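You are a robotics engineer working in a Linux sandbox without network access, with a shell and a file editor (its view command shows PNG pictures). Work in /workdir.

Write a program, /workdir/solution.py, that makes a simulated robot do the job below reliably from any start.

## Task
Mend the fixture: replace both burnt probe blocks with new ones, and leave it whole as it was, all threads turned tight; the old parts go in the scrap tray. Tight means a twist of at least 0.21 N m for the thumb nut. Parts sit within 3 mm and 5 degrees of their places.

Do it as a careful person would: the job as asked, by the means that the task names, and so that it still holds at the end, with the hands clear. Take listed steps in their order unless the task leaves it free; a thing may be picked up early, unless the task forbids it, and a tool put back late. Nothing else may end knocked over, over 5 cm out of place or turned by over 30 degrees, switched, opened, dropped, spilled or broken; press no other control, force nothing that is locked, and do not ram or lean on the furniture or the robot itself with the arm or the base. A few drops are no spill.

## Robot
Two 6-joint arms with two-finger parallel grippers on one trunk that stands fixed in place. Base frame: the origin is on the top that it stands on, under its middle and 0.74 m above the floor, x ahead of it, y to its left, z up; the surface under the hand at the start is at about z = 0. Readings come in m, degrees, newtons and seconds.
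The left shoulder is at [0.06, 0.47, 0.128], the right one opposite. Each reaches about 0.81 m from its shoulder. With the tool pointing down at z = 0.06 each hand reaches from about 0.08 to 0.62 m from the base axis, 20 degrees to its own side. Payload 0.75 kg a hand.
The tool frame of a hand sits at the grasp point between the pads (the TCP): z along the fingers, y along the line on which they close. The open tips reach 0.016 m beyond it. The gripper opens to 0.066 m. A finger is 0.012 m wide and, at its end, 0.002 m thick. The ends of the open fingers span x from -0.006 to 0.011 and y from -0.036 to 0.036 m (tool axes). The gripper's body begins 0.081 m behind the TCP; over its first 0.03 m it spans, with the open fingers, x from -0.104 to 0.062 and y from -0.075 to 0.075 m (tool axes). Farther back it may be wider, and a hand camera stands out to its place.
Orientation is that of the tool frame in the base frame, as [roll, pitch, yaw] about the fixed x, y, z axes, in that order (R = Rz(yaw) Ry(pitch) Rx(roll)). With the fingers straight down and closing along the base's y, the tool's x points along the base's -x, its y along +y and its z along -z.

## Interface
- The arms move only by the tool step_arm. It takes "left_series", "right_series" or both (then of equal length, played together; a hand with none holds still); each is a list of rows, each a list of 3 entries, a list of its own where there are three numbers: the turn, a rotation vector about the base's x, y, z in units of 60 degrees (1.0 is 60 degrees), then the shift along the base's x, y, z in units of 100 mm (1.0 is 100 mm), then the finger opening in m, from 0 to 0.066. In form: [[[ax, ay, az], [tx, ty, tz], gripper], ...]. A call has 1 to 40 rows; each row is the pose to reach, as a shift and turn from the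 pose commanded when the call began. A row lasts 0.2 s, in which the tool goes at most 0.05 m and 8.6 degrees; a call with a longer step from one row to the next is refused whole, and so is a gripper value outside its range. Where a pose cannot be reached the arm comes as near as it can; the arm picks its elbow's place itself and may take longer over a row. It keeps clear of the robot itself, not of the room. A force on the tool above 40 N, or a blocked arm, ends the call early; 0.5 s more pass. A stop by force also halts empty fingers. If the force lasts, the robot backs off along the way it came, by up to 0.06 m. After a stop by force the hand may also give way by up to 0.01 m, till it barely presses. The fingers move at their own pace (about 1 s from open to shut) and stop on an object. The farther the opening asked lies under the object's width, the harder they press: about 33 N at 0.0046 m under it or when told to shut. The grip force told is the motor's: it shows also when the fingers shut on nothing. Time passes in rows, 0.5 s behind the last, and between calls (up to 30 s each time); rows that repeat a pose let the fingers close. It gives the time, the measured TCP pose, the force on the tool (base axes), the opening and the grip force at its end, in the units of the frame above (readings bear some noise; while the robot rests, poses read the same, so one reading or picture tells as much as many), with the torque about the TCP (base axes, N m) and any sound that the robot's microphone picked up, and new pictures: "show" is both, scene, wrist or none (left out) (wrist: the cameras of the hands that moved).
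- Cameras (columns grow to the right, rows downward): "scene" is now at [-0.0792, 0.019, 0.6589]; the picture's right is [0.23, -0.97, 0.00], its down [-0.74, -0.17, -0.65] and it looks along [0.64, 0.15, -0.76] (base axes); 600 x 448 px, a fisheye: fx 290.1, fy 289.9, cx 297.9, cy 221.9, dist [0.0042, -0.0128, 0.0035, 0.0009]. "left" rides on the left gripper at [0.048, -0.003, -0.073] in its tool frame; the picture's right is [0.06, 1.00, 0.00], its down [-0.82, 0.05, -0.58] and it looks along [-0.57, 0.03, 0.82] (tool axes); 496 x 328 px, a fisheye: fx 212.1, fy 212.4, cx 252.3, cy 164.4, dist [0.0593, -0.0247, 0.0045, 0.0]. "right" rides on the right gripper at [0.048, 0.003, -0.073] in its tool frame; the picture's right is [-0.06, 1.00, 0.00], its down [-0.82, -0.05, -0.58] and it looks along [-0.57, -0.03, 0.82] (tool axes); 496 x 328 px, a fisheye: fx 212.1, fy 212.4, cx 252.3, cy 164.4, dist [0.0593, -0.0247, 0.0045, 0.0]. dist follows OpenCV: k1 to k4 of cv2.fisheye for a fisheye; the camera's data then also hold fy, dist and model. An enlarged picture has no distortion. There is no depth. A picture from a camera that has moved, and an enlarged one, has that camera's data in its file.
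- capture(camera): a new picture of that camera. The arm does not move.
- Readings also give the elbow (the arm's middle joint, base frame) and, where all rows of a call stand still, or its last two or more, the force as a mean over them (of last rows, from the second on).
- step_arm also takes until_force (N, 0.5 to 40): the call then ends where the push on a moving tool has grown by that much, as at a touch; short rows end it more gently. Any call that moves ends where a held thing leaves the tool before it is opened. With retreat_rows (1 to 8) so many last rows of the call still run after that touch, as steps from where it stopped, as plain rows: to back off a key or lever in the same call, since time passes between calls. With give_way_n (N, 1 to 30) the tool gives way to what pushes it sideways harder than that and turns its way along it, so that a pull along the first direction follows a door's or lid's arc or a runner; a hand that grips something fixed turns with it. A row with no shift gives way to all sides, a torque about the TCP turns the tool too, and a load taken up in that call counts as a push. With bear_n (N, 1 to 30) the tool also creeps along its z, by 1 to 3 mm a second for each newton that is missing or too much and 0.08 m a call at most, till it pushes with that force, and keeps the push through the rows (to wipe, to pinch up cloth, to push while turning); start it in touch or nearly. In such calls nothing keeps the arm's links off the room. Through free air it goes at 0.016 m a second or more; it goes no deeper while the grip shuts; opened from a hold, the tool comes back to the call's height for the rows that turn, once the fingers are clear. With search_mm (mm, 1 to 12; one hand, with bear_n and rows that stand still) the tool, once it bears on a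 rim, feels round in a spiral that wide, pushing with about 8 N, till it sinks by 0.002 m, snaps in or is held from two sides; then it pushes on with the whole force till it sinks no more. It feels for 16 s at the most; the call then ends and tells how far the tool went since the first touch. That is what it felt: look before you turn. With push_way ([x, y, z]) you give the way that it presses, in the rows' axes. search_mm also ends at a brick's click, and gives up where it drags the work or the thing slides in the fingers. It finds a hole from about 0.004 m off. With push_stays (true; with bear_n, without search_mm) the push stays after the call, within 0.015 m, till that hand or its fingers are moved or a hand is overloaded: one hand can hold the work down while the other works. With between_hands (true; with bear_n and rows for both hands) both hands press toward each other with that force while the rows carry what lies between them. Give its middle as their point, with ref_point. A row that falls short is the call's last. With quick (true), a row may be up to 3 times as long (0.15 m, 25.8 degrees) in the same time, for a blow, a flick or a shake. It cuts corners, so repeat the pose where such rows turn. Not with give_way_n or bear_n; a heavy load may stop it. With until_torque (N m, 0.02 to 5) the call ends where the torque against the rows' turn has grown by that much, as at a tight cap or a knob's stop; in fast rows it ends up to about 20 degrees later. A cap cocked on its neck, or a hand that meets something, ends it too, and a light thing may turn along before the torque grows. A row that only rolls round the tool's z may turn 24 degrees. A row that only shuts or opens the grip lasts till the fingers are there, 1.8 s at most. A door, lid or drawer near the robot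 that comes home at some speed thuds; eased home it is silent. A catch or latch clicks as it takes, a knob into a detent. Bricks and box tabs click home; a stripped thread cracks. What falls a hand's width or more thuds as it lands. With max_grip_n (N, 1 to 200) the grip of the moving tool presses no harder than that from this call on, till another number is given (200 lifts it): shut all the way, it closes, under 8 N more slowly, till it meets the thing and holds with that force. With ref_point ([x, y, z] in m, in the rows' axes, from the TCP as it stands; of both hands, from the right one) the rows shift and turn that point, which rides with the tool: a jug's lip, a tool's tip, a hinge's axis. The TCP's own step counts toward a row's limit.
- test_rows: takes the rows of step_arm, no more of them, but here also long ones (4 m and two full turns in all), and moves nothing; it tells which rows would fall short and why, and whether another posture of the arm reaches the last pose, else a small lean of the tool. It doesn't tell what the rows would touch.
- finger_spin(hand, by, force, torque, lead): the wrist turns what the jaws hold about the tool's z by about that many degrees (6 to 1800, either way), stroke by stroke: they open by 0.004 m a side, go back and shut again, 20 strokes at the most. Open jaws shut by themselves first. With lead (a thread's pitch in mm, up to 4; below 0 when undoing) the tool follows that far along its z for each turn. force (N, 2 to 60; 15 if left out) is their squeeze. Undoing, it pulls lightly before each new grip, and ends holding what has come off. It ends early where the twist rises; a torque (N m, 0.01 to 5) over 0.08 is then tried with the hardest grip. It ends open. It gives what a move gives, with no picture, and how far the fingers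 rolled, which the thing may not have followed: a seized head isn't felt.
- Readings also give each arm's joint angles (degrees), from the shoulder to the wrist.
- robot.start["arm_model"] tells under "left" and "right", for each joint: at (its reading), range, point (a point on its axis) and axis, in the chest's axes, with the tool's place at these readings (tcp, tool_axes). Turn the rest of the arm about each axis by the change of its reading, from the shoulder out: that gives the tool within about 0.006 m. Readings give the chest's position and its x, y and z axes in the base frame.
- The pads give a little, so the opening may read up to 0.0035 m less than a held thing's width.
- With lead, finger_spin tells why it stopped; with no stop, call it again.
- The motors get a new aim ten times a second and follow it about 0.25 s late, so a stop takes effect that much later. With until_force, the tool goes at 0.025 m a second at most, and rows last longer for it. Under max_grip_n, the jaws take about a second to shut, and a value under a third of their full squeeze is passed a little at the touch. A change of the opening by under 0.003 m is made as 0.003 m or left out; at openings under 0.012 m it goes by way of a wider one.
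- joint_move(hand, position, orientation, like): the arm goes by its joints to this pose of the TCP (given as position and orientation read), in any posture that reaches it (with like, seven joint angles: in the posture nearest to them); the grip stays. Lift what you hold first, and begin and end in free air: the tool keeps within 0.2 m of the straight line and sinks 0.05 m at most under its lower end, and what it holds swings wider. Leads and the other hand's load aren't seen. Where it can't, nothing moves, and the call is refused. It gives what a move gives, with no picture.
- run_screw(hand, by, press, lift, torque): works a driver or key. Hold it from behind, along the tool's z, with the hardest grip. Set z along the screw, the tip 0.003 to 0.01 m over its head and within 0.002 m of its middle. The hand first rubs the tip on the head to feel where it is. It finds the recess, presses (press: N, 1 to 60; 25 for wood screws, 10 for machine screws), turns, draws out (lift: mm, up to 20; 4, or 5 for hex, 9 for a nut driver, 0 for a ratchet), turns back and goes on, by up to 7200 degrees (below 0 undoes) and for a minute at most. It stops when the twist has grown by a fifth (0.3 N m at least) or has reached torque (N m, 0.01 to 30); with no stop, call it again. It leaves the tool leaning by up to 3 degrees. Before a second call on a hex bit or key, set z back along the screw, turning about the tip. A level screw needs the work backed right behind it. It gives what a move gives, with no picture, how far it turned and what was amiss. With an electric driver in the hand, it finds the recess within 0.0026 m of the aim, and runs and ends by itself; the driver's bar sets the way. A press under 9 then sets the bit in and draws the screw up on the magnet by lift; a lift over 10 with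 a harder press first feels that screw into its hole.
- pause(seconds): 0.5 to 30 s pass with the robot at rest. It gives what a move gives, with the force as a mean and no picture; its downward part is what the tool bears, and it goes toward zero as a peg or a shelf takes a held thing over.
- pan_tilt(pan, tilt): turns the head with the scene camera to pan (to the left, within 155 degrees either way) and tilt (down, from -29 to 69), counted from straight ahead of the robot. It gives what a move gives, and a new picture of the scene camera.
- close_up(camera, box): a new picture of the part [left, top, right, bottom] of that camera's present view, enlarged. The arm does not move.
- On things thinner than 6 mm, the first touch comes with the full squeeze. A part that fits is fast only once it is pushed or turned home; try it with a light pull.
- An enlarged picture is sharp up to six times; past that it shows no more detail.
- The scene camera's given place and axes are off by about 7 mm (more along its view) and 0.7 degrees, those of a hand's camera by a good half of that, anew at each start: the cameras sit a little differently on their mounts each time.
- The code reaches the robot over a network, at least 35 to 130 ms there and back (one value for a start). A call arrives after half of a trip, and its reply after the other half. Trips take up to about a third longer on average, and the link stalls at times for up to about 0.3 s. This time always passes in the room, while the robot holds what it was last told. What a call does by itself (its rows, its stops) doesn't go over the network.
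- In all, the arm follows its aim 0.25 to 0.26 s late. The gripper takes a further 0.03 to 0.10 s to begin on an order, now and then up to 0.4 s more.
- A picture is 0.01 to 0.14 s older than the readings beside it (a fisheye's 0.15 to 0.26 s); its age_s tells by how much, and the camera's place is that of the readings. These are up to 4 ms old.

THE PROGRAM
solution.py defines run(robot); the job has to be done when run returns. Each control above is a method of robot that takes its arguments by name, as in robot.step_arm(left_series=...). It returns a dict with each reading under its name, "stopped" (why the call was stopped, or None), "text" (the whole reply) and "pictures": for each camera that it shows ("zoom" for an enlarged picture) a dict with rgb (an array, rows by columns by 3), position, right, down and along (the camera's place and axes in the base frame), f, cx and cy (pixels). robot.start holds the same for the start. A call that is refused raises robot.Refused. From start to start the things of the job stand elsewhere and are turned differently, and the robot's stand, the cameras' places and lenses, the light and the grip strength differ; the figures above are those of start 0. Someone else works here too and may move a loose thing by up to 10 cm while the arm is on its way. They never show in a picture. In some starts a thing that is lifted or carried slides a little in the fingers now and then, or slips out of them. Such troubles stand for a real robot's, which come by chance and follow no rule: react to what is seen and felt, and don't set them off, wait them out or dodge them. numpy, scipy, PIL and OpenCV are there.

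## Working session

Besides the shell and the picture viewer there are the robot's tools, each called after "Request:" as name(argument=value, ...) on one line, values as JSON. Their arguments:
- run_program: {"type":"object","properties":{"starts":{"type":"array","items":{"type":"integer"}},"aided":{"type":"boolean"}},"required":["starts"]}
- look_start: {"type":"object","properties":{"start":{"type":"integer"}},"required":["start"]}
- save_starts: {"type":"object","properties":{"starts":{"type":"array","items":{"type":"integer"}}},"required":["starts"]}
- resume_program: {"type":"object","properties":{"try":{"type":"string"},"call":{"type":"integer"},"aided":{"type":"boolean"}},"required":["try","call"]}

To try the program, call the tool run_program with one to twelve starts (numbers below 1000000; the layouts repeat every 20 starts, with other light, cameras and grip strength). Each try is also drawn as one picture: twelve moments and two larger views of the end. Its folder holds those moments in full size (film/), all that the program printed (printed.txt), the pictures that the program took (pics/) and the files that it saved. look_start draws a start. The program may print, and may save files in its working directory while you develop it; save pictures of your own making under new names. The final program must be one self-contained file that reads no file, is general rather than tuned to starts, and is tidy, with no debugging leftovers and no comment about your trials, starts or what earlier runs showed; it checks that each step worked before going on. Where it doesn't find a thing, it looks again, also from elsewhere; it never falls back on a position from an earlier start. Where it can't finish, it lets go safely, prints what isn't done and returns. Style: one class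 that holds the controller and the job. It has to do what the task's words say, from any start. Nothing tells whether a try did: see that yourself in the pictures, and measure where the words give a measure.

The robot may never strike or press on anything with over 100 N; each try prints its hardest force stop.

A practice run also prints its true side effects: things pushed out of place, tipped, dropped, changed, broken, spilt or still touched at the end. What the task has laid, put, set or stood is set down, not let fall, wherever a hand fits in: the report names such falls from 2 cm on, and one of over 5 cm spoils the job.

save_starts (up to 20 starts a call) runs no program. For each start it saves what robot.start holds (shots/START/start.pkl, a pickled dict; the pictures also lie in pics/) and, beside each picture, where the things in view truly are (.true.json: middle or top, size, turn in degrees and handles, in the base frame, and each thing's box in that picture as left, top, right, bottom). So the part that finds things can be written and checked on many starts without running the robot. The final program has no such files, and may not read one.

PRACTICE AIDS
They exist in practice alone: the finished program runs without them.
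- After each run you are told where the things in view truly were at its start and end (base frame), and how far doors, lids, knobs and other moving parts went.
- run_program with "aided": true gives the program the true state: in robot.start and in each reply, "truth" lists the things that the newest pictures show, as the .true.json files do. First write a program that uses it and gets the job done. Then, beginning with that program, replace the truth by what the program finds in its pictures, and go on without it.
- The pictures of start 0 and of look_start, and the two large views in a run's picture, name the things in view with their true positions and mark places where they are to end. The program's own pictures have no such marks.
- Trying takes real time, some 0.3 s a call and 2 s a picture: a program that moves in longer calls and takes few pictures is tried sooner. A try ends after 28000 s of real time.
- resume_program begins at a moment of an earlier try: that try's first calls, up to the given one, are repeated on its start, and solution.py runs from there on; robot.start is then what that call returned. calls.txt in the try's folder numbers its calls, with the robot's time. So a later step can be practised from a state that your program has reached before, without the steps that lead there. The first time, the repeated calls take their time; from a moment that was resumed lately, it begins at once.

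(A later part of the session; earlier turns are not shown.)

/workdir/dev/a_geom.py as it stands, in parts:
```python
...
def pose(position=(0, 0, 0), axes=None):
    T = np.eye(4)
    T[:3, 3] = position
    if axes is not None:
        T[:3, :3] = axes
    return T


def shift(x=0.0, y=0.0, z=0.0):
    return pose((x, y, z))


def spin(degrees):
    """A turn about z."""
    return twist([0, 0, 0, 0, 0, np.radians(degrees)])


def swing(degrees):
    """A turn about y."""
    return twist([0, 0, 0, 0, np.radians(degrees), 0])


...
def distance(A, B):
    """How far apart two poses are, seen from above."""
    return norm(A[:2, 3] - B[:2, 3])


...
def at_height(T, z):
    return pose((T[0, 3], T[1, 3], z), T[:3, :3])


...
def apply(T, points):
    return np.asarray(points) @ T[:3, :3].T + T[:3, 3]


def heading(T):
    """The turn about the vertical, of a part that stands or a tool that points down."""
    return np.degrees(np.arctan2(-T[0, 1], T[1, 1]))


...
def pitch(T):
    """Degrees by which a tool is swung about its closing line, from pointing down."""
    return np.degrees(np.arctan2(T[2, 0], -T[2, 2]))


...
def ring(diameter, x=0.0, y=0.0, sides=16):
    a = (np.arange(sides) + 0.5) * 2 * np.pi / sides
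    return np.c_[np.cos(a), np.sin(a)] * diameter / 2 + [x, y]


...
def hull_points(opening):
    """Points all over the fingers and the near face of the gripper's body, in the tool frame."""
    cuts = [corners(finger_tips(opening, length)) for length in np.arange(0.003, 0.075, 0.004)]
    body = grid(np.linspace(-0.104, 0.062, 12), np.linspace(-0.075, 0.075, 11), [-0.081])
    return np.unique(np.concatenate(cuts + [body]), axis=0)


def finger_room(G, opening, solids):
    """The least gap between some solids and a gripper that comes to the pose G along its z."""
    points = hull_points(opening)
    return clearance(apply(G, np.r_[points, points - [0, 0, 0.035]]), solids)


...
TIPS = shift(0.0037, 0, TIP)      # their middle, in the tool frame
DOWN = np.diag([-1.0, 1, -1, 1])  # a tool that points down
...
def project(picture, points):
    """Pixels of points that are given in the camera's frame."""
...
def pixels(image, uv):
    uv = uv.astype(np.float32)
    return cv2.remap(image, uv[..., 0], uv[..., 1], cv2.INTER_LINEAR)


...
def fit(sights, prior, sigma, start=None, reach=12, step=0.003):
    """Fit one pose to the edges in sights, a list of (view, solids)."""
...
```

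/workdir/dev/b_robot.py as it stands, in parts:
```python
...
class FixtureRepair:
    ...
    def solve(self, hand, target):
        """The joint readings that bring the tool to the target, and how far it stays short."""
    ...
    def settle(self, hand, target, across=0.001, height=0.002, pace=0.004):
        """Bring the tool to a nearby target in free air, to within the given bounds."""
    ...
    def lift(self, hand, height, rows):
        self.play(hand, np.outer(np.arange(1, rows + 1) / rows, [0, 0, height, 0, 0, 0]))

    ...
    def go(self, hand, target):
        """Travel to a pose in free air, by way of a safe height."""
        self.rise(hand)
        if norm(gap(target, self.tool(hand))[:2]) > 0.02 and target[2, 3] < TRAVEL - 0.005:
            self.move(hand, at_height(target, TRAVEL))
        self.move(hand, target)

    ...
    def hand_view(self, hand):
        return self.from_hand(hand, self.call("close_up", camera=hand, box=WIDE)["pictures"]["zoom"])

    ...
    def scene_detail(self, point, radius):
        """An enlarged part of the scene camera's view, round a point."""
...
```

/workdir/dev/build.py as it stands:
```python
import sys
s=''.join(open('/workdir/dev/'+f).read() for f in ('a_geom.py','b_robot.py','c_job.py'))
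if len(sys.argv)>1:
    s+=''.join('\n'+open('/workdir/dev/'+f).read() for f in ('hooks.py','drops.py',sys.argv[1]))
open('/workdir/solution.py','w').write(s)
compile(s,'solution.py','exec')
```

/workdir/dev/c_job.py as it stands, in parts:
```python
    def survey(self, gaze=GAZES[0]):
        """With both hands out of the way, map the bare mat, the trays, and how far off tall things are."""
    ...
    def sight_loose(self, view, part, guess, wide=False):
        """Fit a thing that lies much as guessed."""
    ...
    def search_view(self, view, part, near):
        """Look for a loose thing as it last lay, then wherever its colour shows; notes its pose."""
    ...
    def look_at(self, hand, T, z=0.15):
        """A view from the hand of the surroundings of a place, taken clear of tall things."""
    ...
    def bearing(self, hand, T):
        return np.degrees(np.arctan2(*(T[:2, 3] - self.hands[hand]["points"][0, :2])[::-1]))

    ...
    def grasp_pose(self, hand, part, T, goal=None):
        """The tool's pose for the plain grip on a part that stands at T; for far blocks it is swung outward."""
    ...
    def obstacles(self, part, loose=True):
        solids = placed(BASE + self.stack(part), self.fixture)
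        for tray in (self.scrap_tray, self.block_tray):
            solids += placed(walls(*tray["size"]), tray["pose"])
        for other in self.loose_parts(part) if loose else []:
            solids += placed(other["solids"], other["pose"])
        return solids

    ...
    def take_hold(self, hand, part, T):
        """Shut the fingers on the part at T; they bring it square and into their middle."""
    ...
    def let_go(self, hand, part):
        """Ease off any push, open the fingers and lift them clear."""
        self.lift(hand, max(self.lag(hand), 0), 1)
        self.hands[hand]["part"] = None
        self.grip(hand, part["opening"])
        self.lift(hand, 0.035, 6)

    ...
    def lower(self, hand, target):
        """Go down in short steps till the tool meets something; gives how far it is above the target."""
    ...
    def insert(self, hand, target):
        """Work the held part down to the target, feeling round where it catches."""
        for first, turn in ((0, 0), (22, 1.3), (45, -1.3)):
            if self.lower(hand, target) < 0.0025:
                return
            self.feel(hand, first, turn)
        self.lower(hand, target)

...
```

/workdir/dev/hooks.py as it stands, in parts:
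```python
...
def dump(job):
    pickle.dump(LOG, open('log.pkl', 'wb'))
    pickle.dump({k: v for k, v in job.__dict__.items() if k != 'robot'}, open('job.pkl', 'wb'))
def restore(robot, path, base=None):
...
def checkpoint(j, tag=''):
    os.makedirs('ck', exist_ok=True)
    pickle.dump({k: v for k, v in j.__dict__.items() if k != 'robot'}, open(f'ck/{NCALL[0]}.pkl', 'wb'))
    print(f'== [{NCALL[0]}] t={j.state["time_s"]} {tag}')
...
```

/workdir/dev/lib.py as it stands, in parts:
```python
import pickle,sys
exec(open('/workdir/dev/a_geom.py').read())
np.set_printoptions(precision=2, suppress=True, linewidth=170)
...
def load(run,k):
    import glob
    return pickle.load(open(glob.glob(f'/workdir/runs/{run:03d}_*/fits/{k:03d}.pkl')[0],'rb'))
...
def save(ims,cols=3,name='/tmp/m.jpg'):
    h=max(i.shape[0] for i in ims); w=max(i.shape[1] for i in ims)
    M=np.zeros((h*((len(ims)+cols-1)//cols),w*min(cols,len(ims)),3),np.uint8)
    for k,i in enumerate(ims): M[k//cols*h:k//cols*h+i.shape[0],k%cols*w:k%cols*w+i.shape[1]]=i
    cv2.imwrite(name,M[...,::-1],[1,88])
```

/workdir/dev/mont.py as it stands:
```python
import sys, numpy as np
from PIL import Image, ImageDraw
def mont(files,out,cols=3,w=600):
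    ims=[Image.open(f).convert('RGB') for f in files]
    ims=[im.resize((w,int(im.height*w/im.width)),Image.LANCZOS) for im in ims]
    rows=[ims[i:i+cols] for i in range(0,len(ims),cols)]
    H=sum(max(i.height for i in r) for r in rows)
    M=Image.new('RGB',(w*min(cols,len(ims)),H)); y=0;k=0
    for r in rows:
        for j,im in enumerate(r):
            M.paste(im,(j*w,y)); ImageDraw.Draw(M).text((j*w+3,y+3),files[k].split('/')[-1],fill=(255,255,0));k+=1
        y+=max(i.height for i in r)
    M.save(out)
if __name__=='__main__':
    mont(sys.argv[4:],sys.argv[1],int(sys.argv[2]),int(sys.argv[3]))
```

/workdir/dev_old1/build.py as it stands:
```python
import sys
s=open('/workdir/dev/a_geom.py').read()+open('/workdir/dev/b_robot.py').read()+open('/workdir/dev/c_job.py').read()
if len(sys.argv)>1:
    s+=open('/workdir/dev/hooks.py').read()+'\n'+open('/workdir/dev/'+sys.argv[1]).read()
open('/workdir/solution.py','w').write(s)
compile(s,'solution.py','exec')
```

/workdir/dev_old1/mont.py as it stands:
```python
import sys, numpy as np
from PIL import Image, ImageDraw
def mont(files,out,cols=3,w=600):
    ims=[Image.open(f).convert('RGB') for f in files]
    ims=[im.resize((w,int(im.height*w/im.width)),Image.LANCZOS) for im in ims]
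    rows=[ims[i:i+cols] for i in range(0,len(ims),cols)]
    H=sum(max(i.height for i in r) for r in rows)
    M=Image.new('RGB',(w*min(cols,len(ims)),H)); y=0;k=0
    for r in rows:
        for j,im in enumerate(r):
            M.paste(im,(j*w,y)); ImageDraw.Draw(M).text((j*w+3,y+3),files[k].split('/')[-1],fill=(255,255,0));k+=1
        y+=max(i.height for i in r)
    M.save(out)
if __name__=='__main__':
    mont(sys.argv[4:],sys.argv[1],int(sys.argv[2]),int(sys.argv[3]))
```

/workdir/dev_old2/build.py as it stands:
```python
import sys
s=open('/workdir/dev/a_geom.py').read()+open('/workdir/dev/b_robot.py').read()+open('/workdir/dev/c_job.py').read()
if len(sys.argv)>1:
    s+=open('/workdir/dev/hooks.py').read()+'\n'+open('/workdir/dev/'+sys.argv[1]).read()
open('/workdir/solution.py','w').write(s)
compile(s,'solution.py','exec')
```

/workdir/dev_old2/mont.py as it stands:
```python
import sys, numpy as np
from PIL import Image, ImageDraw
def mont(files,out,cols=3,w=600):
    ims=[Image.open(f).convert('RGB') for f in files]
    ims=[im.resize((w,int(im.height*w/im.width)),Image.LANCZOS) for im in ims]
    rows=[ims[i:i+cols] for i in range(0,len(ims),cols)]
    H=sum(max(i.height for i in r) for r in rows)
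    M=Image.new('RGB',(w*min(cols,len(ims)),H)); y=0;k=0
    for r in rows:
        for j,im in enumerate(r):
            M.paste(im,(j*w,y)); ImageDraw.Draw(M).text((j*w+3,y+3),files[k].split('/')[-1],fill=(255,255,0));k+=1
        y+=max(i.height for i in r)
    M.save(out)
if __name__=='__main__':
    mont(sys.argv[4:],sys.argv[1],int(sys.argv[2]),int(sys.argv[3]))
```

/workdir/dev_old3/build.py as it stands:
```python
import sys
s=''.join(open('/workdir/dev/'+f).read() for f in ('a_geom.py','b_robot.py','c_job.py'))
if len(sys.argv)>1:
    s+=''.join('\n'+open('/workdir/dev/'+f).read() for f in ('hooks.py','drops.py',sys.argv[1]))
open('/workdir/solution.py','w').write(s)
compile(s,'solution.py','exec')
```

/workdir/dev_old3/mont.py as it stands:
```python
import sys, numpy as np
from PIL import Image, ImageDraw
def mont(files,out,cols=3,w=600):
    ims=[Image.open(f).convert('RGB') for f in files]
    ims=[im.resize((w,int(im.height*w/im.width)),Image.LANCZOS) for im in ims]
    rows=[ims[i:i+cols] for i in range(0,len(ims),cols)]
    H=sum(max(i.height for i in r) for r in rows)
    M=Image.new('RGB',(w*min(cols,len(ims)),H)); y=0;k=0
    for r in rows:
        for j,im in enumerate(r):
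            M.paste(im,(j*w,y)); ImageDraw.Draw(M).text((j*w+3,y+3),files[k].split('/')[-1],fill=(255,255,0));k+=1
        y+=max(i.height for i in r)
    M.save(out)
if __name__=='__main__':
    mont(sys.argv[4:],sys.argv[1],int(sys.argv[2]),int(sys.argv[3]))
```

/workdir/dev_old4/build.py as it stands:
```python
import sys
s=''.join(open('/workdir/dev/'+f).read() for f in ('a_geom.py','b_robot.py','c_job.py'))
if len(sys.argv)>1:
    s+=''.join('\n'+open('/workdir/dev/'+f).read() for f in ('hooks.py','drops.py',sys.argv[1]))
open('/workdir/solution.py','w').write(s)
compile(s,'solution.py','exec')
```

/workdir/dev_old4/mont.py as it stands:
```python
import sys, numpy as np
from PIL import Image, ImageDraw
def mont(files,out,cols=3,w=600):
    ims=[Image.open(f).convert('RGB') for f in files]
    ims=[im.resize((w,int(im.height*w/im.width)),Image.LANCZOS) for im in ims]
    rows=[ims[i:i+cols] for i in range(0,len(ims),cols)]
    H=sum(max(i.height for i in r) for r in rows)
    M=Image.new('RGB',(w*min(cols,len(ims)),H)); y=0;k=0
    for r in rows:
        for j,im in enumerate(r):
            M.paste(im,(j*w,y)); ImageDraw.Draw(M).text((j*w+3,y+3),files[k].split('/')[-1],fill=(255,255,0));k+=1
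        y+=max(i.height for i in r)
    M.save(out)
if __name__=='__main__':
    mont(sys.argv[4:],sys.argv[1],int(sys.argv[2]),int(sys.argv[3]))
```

```bash
cd /workdir; ls runs | tail -15; cat > /tmp/n1.py <<'E'
import sys; sys.path.insert(0,'/workdir/dev')
exec(open('/workdir/dev/lib.py').read())
ims=[]
for run,k in [('031_start31',98),('031_start49',112),('031_start31',101),('031_start31',102),('031_start23',110),('031_start23',113),('031_start23',120),('031_start23',127)]:
    sights,prior,sigma,start,reach,step=pickle.load(open(f'/workdir/runs/{run}/fits/{k:03d}.pkl','rb'))
    view,solids=sights[0]
    T=fit(sights,prior,sigma,start,reach,step).pose
    mid=apply(T,solids[0]['middle'])
    loc=apply(inv(view['camera']),mid); uv=project(view,loc)
    h=int(view['f']*0.026/norm(loc))
    x,y=uv.astype(int)
    im=np.pad(view['rgb'],((100,100),(100,100),(0,0)))[y-h+100:y+h+100,x-h+100:x+h+100]
    im=cv2.resize(im,(360,360),interpolation=cv2.INTER_CUBIC).copy()
    cv2.putText(im,f'{run} {k} d={norm(loc)*1000:.0f}',(4,14),0,.45,(255,0,0))
    ims.append(im)
save(ims,4)
E
python3 /tmp/n1.py; grep -n "nut" runs/031_start31/log.txt | sed -n 1,60p | cut -c1-170
```

```text
030_start38
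030_start40
030_start42
030_start46
031_start21
031_start23
031_start25
031_start27
031_start28
031_start31
031_start32
031_start34
031_start39
031_start49
031_start50
28:== [49] t=96.5 straddle ['right', 'nut'] -> 
36:== [68] t=163.0 unscrew ['right', 'nut'] -> 
43:== [79] t=187.2 set_aside ['nut'] -> 
51:== [94] t=228.1 straddle ['left', 'nut'] -> 
59:== [112] t=291.3 unscrew ['left', 'nut'] -> 
66:== [123] t=315.8 set_aside ['nut'] -> 
247:   [414] search_view nut True [ 254.95 -186.38   -1.96] lean 0 heading 160
252:== [422] t=994.1 pick_up ['right', 'nut'] -> True
254:Trouble: the nut left the fingers.
258:   [431] search_view nut True [ 224.53 -217.39   -7.68] lean 0 heading 41
259:== [431] t=1007.7 look_for ['nut'] -> 
261:   [436] search_view nut True [ 225.03 -218.67   -7.73] lean 0 heading 44
269:   [452] search_view nut True [ 224.82 -218.59   -7.44] lean 0 heading 45
270:== [452] t=1053.6 look_for ['nut'] -> 
272:   [458] search_view nut True [ 225.46 -218.99   -7.73] lean 0 heading 45
280:   [473] search_view nut True [ 225.2  -218.89   -7.74] lean 0 heading 48
281:== [473] t=1096.8 look_for ['nut'] -> 
283:   [479] search_view nut True [ 225.58 -218.68   -7.81] lean 0 heading 45
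291:   [495] search_view nut True [ 225.   -218.9    -7.96] lean 0 heading 44
292:== [495] t=1144.2 look_for ['nut'] -> 
294:   [500] search_view nut True [ 225.83 -218.92   -8.09] lean 0 heading 45
302:   [516] search_view nut True [ 224.99 -218.82   -7.91] lean 0 heading 46
303:== [516] t=1189.0 look_for ['nut'] -> 
305:   [522] search_view nut True [ 225.51 -218.7    -8.24] lean 0 heading 45
313:   [538] search_view nut True [ 225.36 -218.78   -7.87] lean 0 heading 48
314:== [538] t=1235.5 look_for ['nut'] -> 
316:   [544] search_view nut True [ 225.64 -218.79   -7.79] lean 0 heading 46
324:   [561] search_view nut True [ 224.95 -218.33   -7.64] lean 0 heading 46
325:== [561] t=1285.8 look_for ['nut'] -> 
327:   [566] search_view nut True [ 225.75 -218.9    -8.31] lean 0 heading 45
333:Giving up: a step failed 8 times. Not done: screw the nuts down tight.
```

View /tmp/m.jpg

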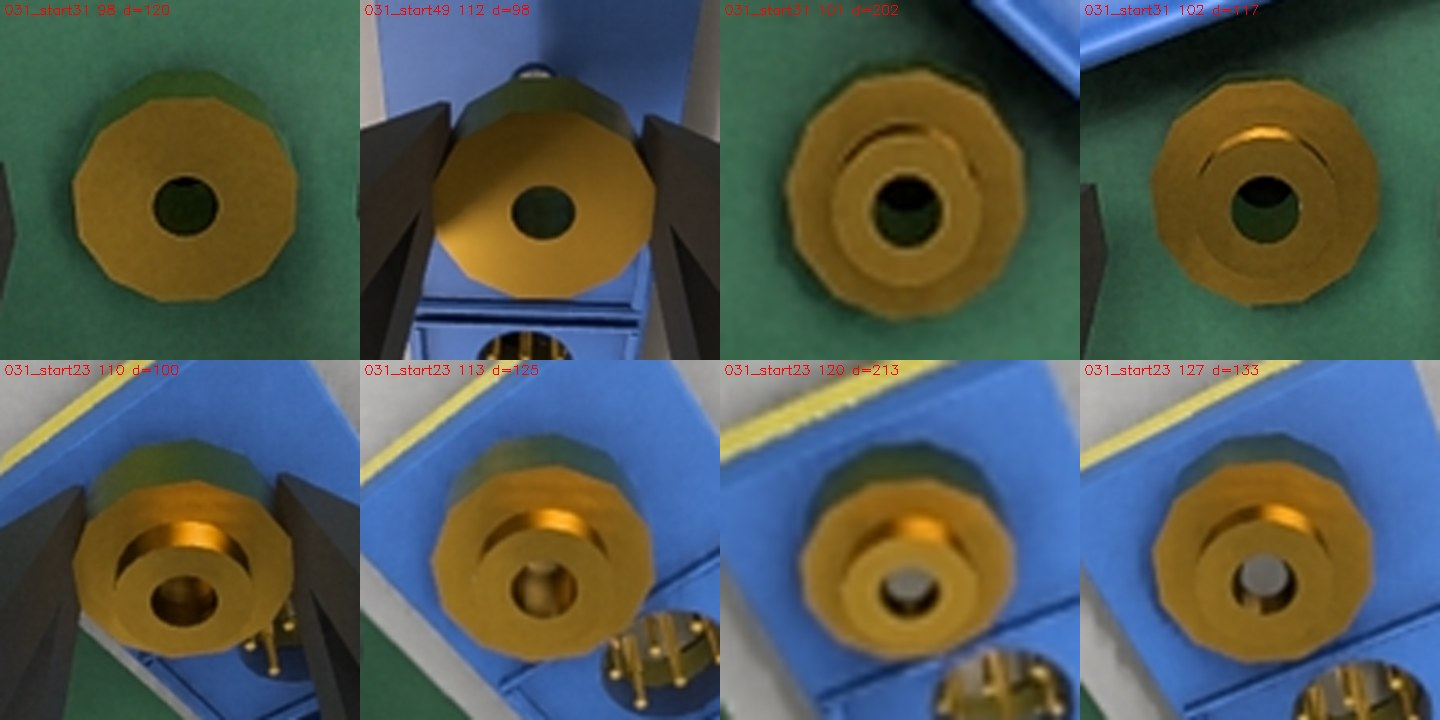

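```bash
cd /workdir; cat > /tmp/n2.py <<'E'
import sys,glob,re; sys.path.insert(0,'/workdir/dev')
exec(open('/workdir/dev/lib.py').read())
from multiprocessing import Pool
def one(f):
    sights,prior,sigma,start,reach,step=pickle.load(open(f,'rb'))
    view,solids=sights[0]
    if len(solids)!=1 or len(solids[0]['planes'])!=14: return None
    F=fit(sights,prior,sigma,start,reach,step)
    if F.share<.55: return None
    s=solids[0]; z=s['planes'][-2][:3]; x=s['holes'][0][0]-s['top']; x/=norm(x)
    T=F.pose@pose(s['top'],np.c_[x,np.cross(z,x),z])@shift(z=-.016)@spin(-22.5)
    return f,view,T,F.share
fs=sorted(glob.glob('runs/029*/fits/*.pkl')+glob.glob('runs/03*/fits/*.pkl'))
print(len(fs))
with Pool(8) as p: R=[r for r in p.map(one,fs,20) if r]
pickle.dump(R,open('/tmp/nuts.pkl','wb')); print(len(R))
E
nproc; time python3 /tmp/n2.py
```

```text
2
2970multiprocessing.pool.RemoteTraceback: 
"""
Traceback (most recent call last):
  File "/tmp/n2.py", line 8, in one
    F=fit(sights,prior,sigma,start,reach,step)
  File "<string>", line 414, in fit
  File "<string>", line 349, in visible_edges
KeyError: 'thin'
"""

The above exception was the direct cause of the following exception:

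Traceback (most recent call last):
  File "/tmp/n2.py", line 15, in <module>
    with Pool(8) as p: R=[r for r in p.map(one,fs,20) if r]
                                     ~~~~~^^^^^^^^^^^
KeyError: 'thin'

real	0m5.535s
user	0m6.733s
sys	0m2.281s
```

```bash
cd /workdir; sed -i "s/    F=fit(sights/    solids[0]['thin']=False\n    F=fit(sights/" /tmp/n2.py; sed -i 's/Pool(8)/Pool(2)/' /tmp/n2.py; time python3 /tmp/n2.py
cat > /tmp/n3.py <<'E'
import sys,glob,re; sys.path.insert(0,'/workdir/dev')
exec(open('/workdir/dev/lib.py').read())
R=pickle.load(open('/tmp/nuts.pkl','rb'))
def stat(view,T):
    radii=np.arange(0.0065,0.0130,0.0004)
    P=ring(2,sides=48)[:,None]*radii[:,None]
    P=apply(T,np.dstack([P,np.full(P.shape[:2],.016)]))
    uv=project(view,apply(inv(view['camera']),P))
    v=np.log(pixels(view['rgb'].astype(np.float32),uv).mean(-1)+20)
    v=uniform_filter1d(v,3,axis=0,mode='wrap')
    d=abs(v[:,:-6]+v[:,6:]-2*v[:,3:-3]).max(1)
    return np.percentile(d,[50,65,75,85])
out=[]
for f,view,T,share in R:
    mid=apply(T,(0,0,.016)); loc=apply(inv(view['camera']),mid)
    out.append((stat(view,T),f,norm(loc),share))
flip=lambda f:('031_start31' in f and int(f[-7:-4])>=99) 
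o=sorted(range(len(out)),key=lambda i:-out[i][0][2])
for i in o[:75]: print(out[i][0],out[i][1][5:],round(out[i][2],3),round(out[i][3],2))
ims=[]
for i in o[20:68]:
    f,view,T,share=R[i]
    loc=apply(inv(view['camera']),apply(T,(0,0,.012))); uv=project(view,loc)
    h=int(view['f']*0.022/norm(loc)); x,y=uv.astype(int)
    im=np.pad(view['rgb'],((150,150),(150,150),(0,0)))[y-h+150:y+h+150,x-h+150:x+h+150]
    im=cv2.resize(im,(170,170),interpolation=cv2.INTER_CUBIC).copy()
    cv2.putText(im,f'{f[5:8]}_{f[14:16]} {f[-7:-4]} {out[i][0][2]:.2f}',(2,12),0,.4,(255,0,0))
    ims.append(im)
save(ims,8)
E
python3 /tmp/n3.py
```

```text
2970
320
[0.42 0.74 1.01 1.08] 031_start23/fits/027.pkl 0.107 0.67
[0.49 0.73 0.88 0.97] 031_start31/fits/117.pkl 0.108 0.77
[0.4  0.61 0.87 1.  ] 031_start23/fits/105.pkl 0.108 0.68
[0.52 0.75 0.87 1.08] 031_start23/fits/110.pkl 0.094 0.81
[0.51 0.66 0.86 1.04] 031_start31/fits/108.pkl 0.109 0.73
[0.5  0.68 0.86 1.07] 031_start31/fits/111.pkl 0.109 0.77
[0.48 0.72 0.85 0.96] 031_start31/fits/120.pkl 0.108 0.76
[0.48 0.76 0.84 1.02] 031_start31/fits/114.pkl 0.109 0.76
[0.41 0.73 0.84 0.91] 031_start31/fits/105.pkl 0.109 0.77
[0.52 0.72 0.83 0.91] 029_start35/fits/022.pkl 0.103 0.73
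[0.46 0.68 0.79 0.98] 031_start23/fits/028.pkl 0.092 0.81
[0.41 0.6  0.75 0.84] 029_start35/fits/111.pkl 0.105 0.77
[0.5  0.62 0.75 0.9 ] 031_start23/fits/107.pkl 0.093 0.85
[0.34 0.56 0.72 0.81] 029_start37/fits/029.pkl 0.094 0.78
[0.48 0.57 0.71 0.9 ] 031_start23/fits/106.pkl 0.093 0.82
[0.44 0.6  0.67 0.86] 029_start35/fits/116.pkl 0.089 0.73
[0.31 0.5  0.63 0.78] 029_start37/fits/028.pkl 0.11 0.77
[0.16 0.37 0.62 0.77] 029_start35/fits/119.pkl 0.115 0.79
[0.45 0.57 0.6  0.65] 029_start35/fits/113.pkl 0.088 0.79
[0.45 0.53 0.6  0.66] 029_start35/fits/023.pkl 0.089 0.88
[0.31 0.48 0.58 0.68] 031_start23/fits/127.pkl 0.126 0.8
[0.2  0.36 0.56 0.78] 031_start31/fits/107.pkl 0.192 0.84
[0.43 0.51 0.55 0.58] 029_start35/fits/112.pkl 0.088 0.84
[0.23 0.31 0.53 0.88] 031_start31/fits/106.pkl 0.229 0.83
[0.42 0.46 0.53 0.65] 031_start23/fits/113.pkl 0.118 0.73
[0.12 0.22 0.52 0.74] 029_start35/fits/126.pkl 0.121 0.72
[0.26 0.32 0.52 0.69] 031_start31/fits/113.pkl 0.192 0.88
[0.3  0.47 0.5  0.55] 031_start23/fits/120.pkl 0.207 0.89
[0.21 0.29 0.5  0.64] 031_start31/fits/115.pkl 0.231 0.88
[0.22 0.3  0.49 0.71] 031_start31/fits/104.pkl 0.193 0.89
[0.22 0.26 0.47 0.67] 031_start31/fits/119.pkl 0.192 0.86
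[0.21 0.37 0.45 0.52] 031_start31/fits/100.pkl 0.271 0.8
[0.22 0.27 0.45 0.61] 031_start31/fits/118.pkl 0.253 0.89
[0.2  0.25 0.44 0.7 ] 031_start31/fits/109.pkl 0.255 0.87
[0.19 0.3  0.44 0.69] 031_start31/fits/103.pkl 0.249 0.9
[0.16 0.25 0.43 0.68] 031_start31/fits/102.pkl 0.11 0.76
[0.19 0.24 0.42 0.49] 031_start31/fits/099.pkl 0.272 0.92
[0.22 0.29 0.41 0.6 ] 031_start31/fits/110.pkl 0.192 0.86
[0.23 0.26 0.4  0.61] 031_start31/fits/116.pkl 0.194 0.86
[0.26 0.29 0.4  0.94] 031_start31/fits/101.pkl 0.194 0.86
[0.15 0.27 0.4  0.46] 029_start37/fits/027.pkl 0.188 0.88
[0.22 0.28 0.38 0.73] 031_start23/fits/024.pkl 0.184 0.8
[0.22 0.28 0.37 0.71] 031_start23/fits/023.pkl 0.184 0.8
[0.22 0.28 0.36 0.71] 031_start23/fits/022.pkl 0.184 0.8
[0.18 0.28 0.36 0.49] 031_start23/fits/020.pkl 0.219 0.82
[0.18 0.27 0.36 0.49] 031_start23/fits/021.pkl 0.219 0.83
[0.21 0.28 0.35 0.54] 031_start31/fits/112.pkl 0.248 0.88
[0.21 0.25 0.33 0.59] 031_start23/fits/104.pkl 0.183 0.82
[0.09 0.18 0.33 0.37] 029_start37/fits/026.pkl 0.223 0.88
[0.12 0.17 0.33 0.37] 029_start37/fits/025.pkl 0.224 0.9
[0.19 0.25 0.32 0.38] 029_start35/fits/020.pkl 0.233 0.82
[0.16 0.19 0.29 0.36] 029_start35/fits/021.pkl 0.183 0.86
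[0.16 0.17 0.27 0.39] 029_start35/fits/110.pkl 0.184 0.81
[0.06 0.07 0.09 0.14] 030_start30/fits/025.pkl 0.095 0.98
[0.06 0.08 0.09 0.09] 030_start33/fits/118.pkl 0.089 1.0
[0.06 0.07 0.08 0.09] 031_start49/fits/020.pkl 0.094 0.96
[0.07 0.08 0.08 0.09] 031_start49/fits/098.pkl 0.093 0.94
[0.07 0.07 0.08 0.09] 030_start29/fits/020.pkl 0.094 1.0
[0.06 0.07 0.08 0.09] 031_start49/fits/093.pkl 0.109 0.95
[0.05 0.06 0.08 0.09] 030_start33/fits/122.pkl 0.089 0.98
[0.06 0.07 0.08 0.09] 031_start49/fits/095.pkl 0.093 1.0
[0.03 0.06 0.07 0.08] 031_start50/fits/025.pkl 0.098 0.87
[0.05 0.07 0.07 0.08] 030_start33/fits/117.pkl 0.104 0.95
[0.06 0.07 0.07 0.08] 031_start49/fits/094.pkl 0.093 1.0
[0.05 0.06 0.07 0.08] 030_start33/fits/119.pkl 0.088 0.98
[0.05 0.06 0.07 0.07] 031_start32/fits/098.pkl 0.091 0.93
[0.05 0.06 0.07 0.08] 031_start49/fits/115.pkl 0.092 0.93
[0.05 0.06 0.07 0.09] 030_start33/fits/025.pkl 0.088 1.0
[0.05 0.06 0.07 0.07] 031_start31/fits/025.pkl 0.086 1.0
[0.05 0.06 0.06 0.08] 031_start21/fits/123.pkl 0.087 1.0
[0.05 0.06 0.06 0.07] 031_start49/fits/108.pkl 0.125 0.97
[0.05 0.06 0.06 0.07] 031_start21/fits/126.pkl 0.087 0.96
[0.05 0.05 0.06 0.08] 031_start49/fits/101.pkl 0.117 0.92
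[0.04 0.05 0.06 0.07] 031_start32/fits/094.pkl 0.09 0.97
[0.05 0.06 0.06 0.07] 031_start32/fits/095.pkl 0.09 0.97
real	0m4.010s
user	0m5.630s
sys	0m1.178s
```

View /tmp/m.jpg

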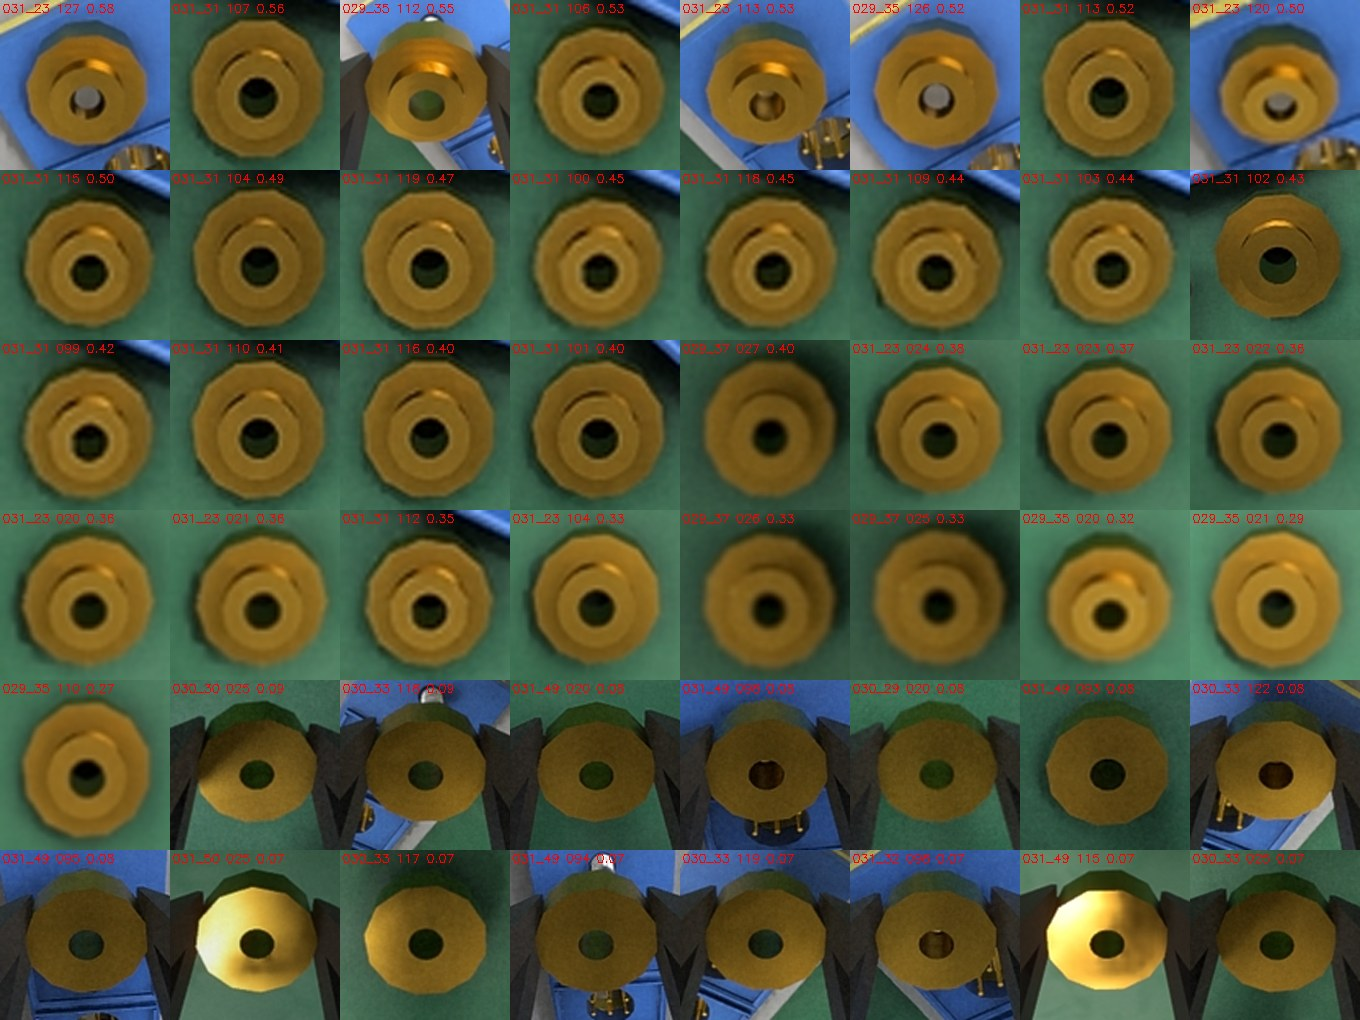

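```bash
cd /workdir
cat > dev/x15.py <<'E'
def run(robot):
    import contextlib
    j=restore(robot,'031_start31/ck/431.pkl'); h='right'
    nut=[p for p in j.parts if p['kind']=='nut' and p['seen'] and distance(p['pose'],shift(.225,-.217))<.03][0]
    views=[]
    def look(tag):
        v=j.hand_view(h); views.append((tag,v)); return v
    T=nut['pose']
    j.hands[h]['opening']=.066
    j.go(h,at_height(j.grasp_pose(h,nut,T),.11)); j.search_view(look('a'),nut,T); T=nut['pose']
    G0=j.grasp_pose(h,nut,T)
    mid=apply(T,(0,0,.0105))
    def at(mid,head,a,depth=.002): return pose(mid)@spin(head)@DOWN@swing(a)@shift(z=depth)@inv(TIPS)
    solids=j.obstacles(nut)
    for dh in range(-90,91,30):
        print(dh,[(round(finger_room(at(mid,heading(G0)+dh,a),.044,solids),3),round(j.solve(h,at(mid,heading(G0)+dh,a))[1],3)) for a in (-50,34)], pitch(at(mid,0,34)))
    hd=heading(G0)
    ok=[dh for dh in (0,30,-30,60,-60,90,-90) if finger_room(at(mid,hd+dh,34),.044,solids)>.003 and j.solve(h,at(mid,hd+dh,34))[1]<.001]
    hd+=ok[0]
    G=at(mid,hd,34); j.hands[h]['opening']=.044
    j.go(h,G@shift(z=-.035)); j.settle(h,G@shift(z=-.019),.002,.003,pace=.008)
    T2,share=j.sight_loose(look('b'),nut,T)[:2]
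    j.settle(h,T2@inv(T)@G,.0012,.0012); look('c')
    j.take_hold(h,nut,T2); look('d'); j.lift(h,.04,8)
    spot=np.array([.15,-.17,.015]); hd=j.bearing(h,pose(spot))
    G=at(spot,hd,-50)
    print('room',finger_room(G,.044,solids),j.solve(h,G))
    j.go(h,shift(z=.045)@G); look('e')
    j.settle(h,shift(z=.011)@G,.003,.004,pace=.008); j.lower(h,G); look('f')
    j.let_go(h,nut); look('g')
    j.hands[h]['opening']=.066
    j.go(h,at_height(at(spot,hd,0),.11)); look('h')
    j.go(h,at(spot,hd,34)@shift(z=-.035)); look('i')
    j.look_at(h,pose(spot)); look('j')
    j.go(h,at_height(at(spot,hd+70,0),.11)); look('k')
    j.go(h,at_height(at(spot,hd-70,0),.11)); look('l')
    v=j.survey(); views.append(('m',j.scene_detail(spot,.04)))
    pickle.dump(views,open('v.pkl','wb')); checkpoint(j)
E
python3 dev/build.py x15.py
```

```text
(no output)
```

Request:
resume_program(try="031_start31", call=431)

```text
start 31: the program crashed; ended at 1061 s after 23 calls; force stops 0; side effects: pf nut is still touched; picture: runs/032_start31/film.png
truly, at the start (base frame, m): probe block middle [0.156, -0.232, 0.023], turned -61.0 degrees; probe block middle [0.225, 0.0, 0.049], turned -90.0 degrees; probe block middle [0.185, -0.284, 0.023], turned -61.0 degrees; guide plate middle [0.225, 0.0, 0.053], turned -90.0 degrees; nest plate middle [0.225, 0.0, 0.063], turned -90.0 degrees; thumb nut middle [0.225, 0.07, 0.075], turned -90.0 degrees; thumb nut middle [0.225, -0.07, 0.075], turned -90.0 degrees; burnt probe block middle [0.225, 0.034, 0.049], turned -90.0 degrees; burnt probe block middle [0.225, -0.034, 0.049], turned -90.0 degrees; scrap tray inside top [0.305, 0.27, 0.004], turned -90.0 degrees; leaflet middle [0.498, -0.006, 0.133], turned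 -91.0 degrees; block tray middle [0.171, -0.258, 0.008], turned -61.0 degrees; scrap tray middle [0.305, 0.27, 0.013], turned -90.0 degrees
truly, at the end (base frame, m): probe block middle [0.225, 0.034, 0.049], turned -90.0 degrees; probe block middle [0.225, 0.0, 0.049], turned -90.0 degrees; probe block middle [0.225, -0.034, 0.049], turned -90.0 degrees; guide plate middle [0.225, 0.0, 0.053], turned -90.0 degrees; nest plate middle [0.225, 0.0, 0.063], turned -90.0 degrees; thumb nut middle [0.19, 0.187, 0.008], turned -131.0 degrees; thumb nut middle [0.148, -0.169, 0.093], turned 163.0 degrees; burnt probe block middle [0.303, 0.244, 0.023], turned -90.0 degrees; burnt probe block middle [0.303, 0.303, 0.023], turned -90.0 degrees; scrap tray inside top [0.305, 0.27, 0.004], turned -90.0 degrees; block tray middle [0.17, -0.259, 0.008], turned -61.0 degrees; scrap tray middle [0.305, 0.27, 0.013], turned -90.0 degrees; leaflet middle [0.498, -0.006, 0.133], turned -91.0 degrees
   [434] fit#1 sight_loose share 0.89 d [-0.71 -0.02 -0.44 -0.   -0.05  2.05] [ 225. -219.   -8.] lean 0 merit 0.52
   [434] search_view nut True [ 225.   -218.86   -8.12] lean 0 heading 43
-90 [(np.float64(-0.011), np.float64(0.0)), (np.float64(-0.003), np.float64(0.0))] 34.00000000000001
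-60 [(np.float64(-0.003), np.float64(0.0)), (np.float64(-0.0), np.float64(0.0))] 34.00000000000001
-30 [(np.float64(-0.003), np.float64(0.0)), (np.float64(0.01), np.float64(0.0))] 34.00000000000001
0 [(np.float64(-0.003), np.float64(0.0)), (np.float64(-0.0), np.float64(0.0))] 34.00000000000001
30 [(np.float64(-0.003), np.float64(0.0)), (np.float64(-0.009), np.float64(0.0))] 34.00000000000001
60 [(np.float64(-0.002), np.float64(0.0)), (np.float64(-0.009), np.float64(0.0))] 34.00000000000001
90 [(np.float64(-0.003), np.float64(0.0)), (np.float64(-0.009), np.float64(0.0))] 34.00000000000001
   [440] t=1026.4 settle right n=2 ok=True miss [-1.34  0.01 -0.17 -0.02 -0.02 -0.14]
   [441] fit#2 sight_loose share 0.65 d [-1.32  0.25  2.94  0.03 -0.09  2.16] [ 225. -218.   -5.] lean 0 merit 0.36
   [447] t=1051.2 settle right n=6 ok=True miss [ 2.63  0.51  2.13  0.44 -0.23 -0.58]
room -0.001980257174047456 (array([ 1.25, -0.06,  2.81, -0.01, -0.46,  0.01]), np.float64(1.371949665848354e-08))
   [454] step_arm: right hand out of reach, approached as far as the arm can: row 2 (row 2: the arm can't take that pose from this posture; short by 0.017 m and 0.0 degrees)
Traceback (most recent call last):
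  File "solution.py", line 1745, in run
    j.go(h,shift(z=.045)@G); look('e')
    ~~~~^^^^^^^^^^^^^^^^^^^
  File "solution.py", line 790, in go
    self.move(hand, target)
    ~~~~~~~~~^^^^^^^^^^^^^^
  File "solution.py", line 712, in move
    self.glide(hand, target, pace)
    ~~~~~~~~~~^^^^^^^^^^^^^^^^^^^^
  File "solution.py", line 689, in glide
    self.play(hand, np.outer(share[first:first + 40] - done, way))
    ~~~~~~~~~^^^^^^^^^^^^^^^^^^^^^^^^^^^^^^^^^^^^^^^^^^^^^^^^^^^^^
  File "solution.py", line 672, in play
    raise Trouble(reply["stopped"] or "a pose is out of reach")
<run_path>.Trouble: a pose is out of reach
```

```bash
cd /workdir; cat runs/032_start31/calls.txt | tail -24 | cut -c1-200; cat > /tmp/o1.py <<'E'
import sys,pickle
src=''.join(open('/workdir/dev/'+f).read() for f in ('a_geom.py','b_robot.py','c_job.py','hooks.py'))
exec(src)
class R: start={}
j=restore(R,'031_start31/ck/431.pkl'); h='right'
print(np.degrees(j.hands[h]['limits']), np.degrees(j.hands[h]['errors'][:6]))
nut=[p for p in j.parts if p['kind']=='nut' and p['seen'] and distance(p['pose'],shift(.225,-.217))<.03][0]
def at(mid,head,a,depth=.002): return pose(mid)@spin(head)@DOWN@swing(a)@shift(z=depth)@inv(TIPS)
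spot=np.array([.15,-.17,.015]); hd=j.bearing(h,pose(spot))
G=at(spot,hd,-50)
for s in j.obstacles(nut): print(s['middle'].round(3), round(finger_room(G,.044,[s]),4))
P=apply(G,hull_points(.044)); print(P[P[:,2].argsort()[:5]])
for r in np.arange(.3,.53,.02):
    for a in (-50,-42,34):
        q,m=j.solve(h,at(np.array([.06,-.47+r,.015]),90,a)); print(round(r,2),a,np.degrees(q).round(),round(m,4),end=' | ')
    print()
E
python3 /tmp/o1.py
```

```text
431 1007.8 s close_up
432 1009.1 s step_arm
433 1010.1 s step_arm
434 1010.2 s close_up
435 1012.1 s step_arm
436 1013.9 s step_arm
437 1016.7 s step_arm
438 1018.1 s step_arm
439 1022.5 s step_arm
440 1026.4 s step_arm
441 1026.5 s close_up
442 1031.3 s step_arm
443 1035.3 s step_arm
444 1039.3 s step_arm
445 1043.3 s step_arm
446 1047.2 s step_arm
447 1051.2 s step_arm
448 1051.3 s close_up
449 1052.3 s step_arm
450 1052.4 s close_up
451 1054.5 s step_arm
452 1056.3 s step_arm
453 1060.1 s step_arm
454 1061.3 s step_arm
[[-175.  175.]
 [-104.   70.]
 [   2.  178.]
 [-175.  175.]
 [-105.  126.]
 [-175.  175.]] [ 0.7  -0.39 -0.16 -0.2  -0.28 -0.71]
[ 0.22 -0.    0.01] 0.0543
[ 0.22 -0.    0.03] 0.1048
[ 0.22 -0.07  0.04] 0.0929
[0.22 0.07 0.04] 0.216
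[ 0.22 -0.07  0.06] 0.1022
[0.22 0.07 0.06] 0.2234
[ 0.22 -0.    0.06] 0.0663
[ 0.22 -0.    0.05] 0.0663
[ 0.22 -0.    0.04] 0.1352
[ 0.21 -0.01  0.06] 0.159
[0.21 0.   0.06] 0.1659
[ 0.22 -0.01  0.06] 0.163
[0.22 0.   0.06] 0.1699
[ 0.23 -0.01  0.06] 0.1659
[0.23 0.   0.06] 0.1728
[0.22 0.03 0.04] 0.1692
[0.21 0.03 0.06] 0.1884
[0.21 0.03 0.06] 0.1953
[0.22 0.03 0.06] 0.1924
[0.22 0.03 0.06] 0.1993
[0.23 0.03 0.06] 0.1953
[0.23 0.03 0.06] 0.2022
[ 0.22 -0.04  0.04] 0.1083
[ 0.21 -0.04  0.06] 0.1295
[ 0.21 -0.03  0.06] 0.1364
[ 0.22 -0.04  0.06] 0.1335
[ 0.22 -0.03  0.06] 0.1404
[ 0.23 -0.04  0.06] 0.1364
[ 0.23 -0.03  0.06] 0.1434
[0.24 0.27 0.01] 0.3449
[0.3  0.2  0.01] 0.3449
[0.35 0.27 0.01] 0.3449
[0.3  0.34 0.01] 0.4889
[ 0.13 -0.28  0.01] 0.0154
[ 0.2  -0.32  0.01] 0.0261
[ 0.21 -0.24  0.01] -0.0005
[ 0.13 -0.2   0.01] -0.002
[0.18 0.18 0.01] 0.3208
[0.29 0.3  0.01] 0.4403
[0.29 0.3  0.03] 0.4612
[0.29 0.31 0.03] 0.4681
[0.29 0.3  0.03] 0.4652
[0.29 0.31 0.03] 0.4721
[0.3  0.3  0.03] 0.4692
[0.3  0.31 0.03] 0.4761
[0.29 0.24 0.01] 0.3795
[0.29 0.24 0.03] 0.4124
[0.29 0.25 0.03] 0.4193
[0.29 0.24 0.03] 0.4164
[0.29 0.25 0.03] 0.4233
[0.3  0.24 0.03] 0.4204
[0.3  0.25 0.03] 0.4273
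[[ 0.13 -0.17  0.01]
 [ 0.13 -0.16  0.01]
 [ 0.17 -0.18  0.01]
 [ 0.17 -0.18  0.01]
 [ 0.13 -0.17  0.01]]
0.3 -50 [ 88.  -6. 164.  -2. -27.   1.] 0.0 | 0.3 -42 [ 88.  -9. 159.  -3. -11.   2.] 0.0 | 0.3 34 [ 89.  27. 101.  -0.  87.   1.] 0.0 | 
0.32 -50 [ 88.  -3. 160.  -1. -26.   1.] 0.0 | 0.32 -42 [ 88.  -6. 155.  -2. -10.   2.] 0.0 | 0.32 34 [89. 30. 95. -0. 90.  1.] 0.0 | 
0.34 -50 [ 88.   0. 156.  -1. -25.   1.] 0.0 | 0.34 -42 [ 88.  -2. 151.  -2. -10.   2.] 0.0 | 0.34 34 [89. 33. 90. -0. 92.  1.] 0.0 | 
0.36 -50 [ 88.   3. 152.  -1. -24.   1.] 0.0 | 0.36 -42 [ 88.   1. 147.  -2.  -9.   2.] 0.0 | 0.36 34 [89. 36. 83. -0. 95.  0.] 0.0 | 
0.38 -50 [ 88.   5. 148.  -1. -22.   1.] 0.0 | 0.38 -42 [ 88.   3. 143.  -2.  -8.   2.] 0.0 | 0.38 34 [89. 40. 77. -0. 98.  0.] 0.0 | 
0.4 -50 [ 88.   8. 144.  -1. -21.   1.] 0.0 | 0.4 -42 [ 88.   6. 139.  -2.  -6.   2.] 0.0 | 0.4 34 [ 89.  44.  69.  -0. 102.   0.] 0.0 | 
0.42 -50 [ 88.  10. 140.  -1. -19.   1.] 0.0 | 0.42 -42 [ 89.   9. 135.  -2.  -5.   2.] 0.0 | 0.42 34 [ 89.  48.  61.  -0. 106.   0.] 0.0 | 
0.44 -50 [ 89.  13. 136.  -1. -17.   1.] 0.0 | 0.44 -42 [ 89.  12. 130.  -2.  -3.   2.] 0.0 | 0.44 34 [ 89.  53.  51.  -0. 110.   0.] 0.0 | 
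0.46 -50 [ 89.  15. 131.  -1. -15.   1.] 0.0 | 0.46 -42 [ 89.  14. 126.  -4.  -1.   4.] 0.0 | 0.46 34 [ 89.  60.  38.  -0. 117.   0.] 0.0 | 
0.48 -50 [ 89.  18. 127.  -1. -13.   1.] 0.0 | 0.48 -42 [ 89.  17. 122.  27.   0. -27.] 0.0001 | 0.48 34 [ 89.  70.  20.  -1. 126.   0.] 0.0223 | 
0.5 -50 [ 89.  20. 122.  -1. -11.   1.] 0.0 | 0.5 -42 [ 89.  20. 117.   2.   2.  -2.] 0.0 | 0.5 34 [ 89.  70.  20.  -1. 126.  -0.] 0.0359 | 
0.52 -50 [ 89.  22. 118.  -1.  -9.   1.] 0.0 | 0.52 -42 [ 89.  22. 112.   1.   4.  -1.] 0.0 | 0.52 34 [ 89.  70.  20.  -2. 126.  -2.] 0.0619 | 
```

```bash
cd /workdir; ls runs/032_start31/ runs/032_start31/pics | tail -20; python3 dev/mont.py /tmp/m.jpg 3 450 $(ls runs/032_start31/pics/*.png | tail -4) $(ls runs/032_start31/film/* | tail -2)
```

```text
calls.txt
film
film.png
fits
pics
printed.txt
solution.py
views

runs/032_start31/pics:
486_zoom.json
486_zoom.png
489_zoom.json
489_zoom.png
496_zoom.json
496_zoom.png
503_zoom.json
503_zoom.png
505_zoom.json
505_zoom.png
```

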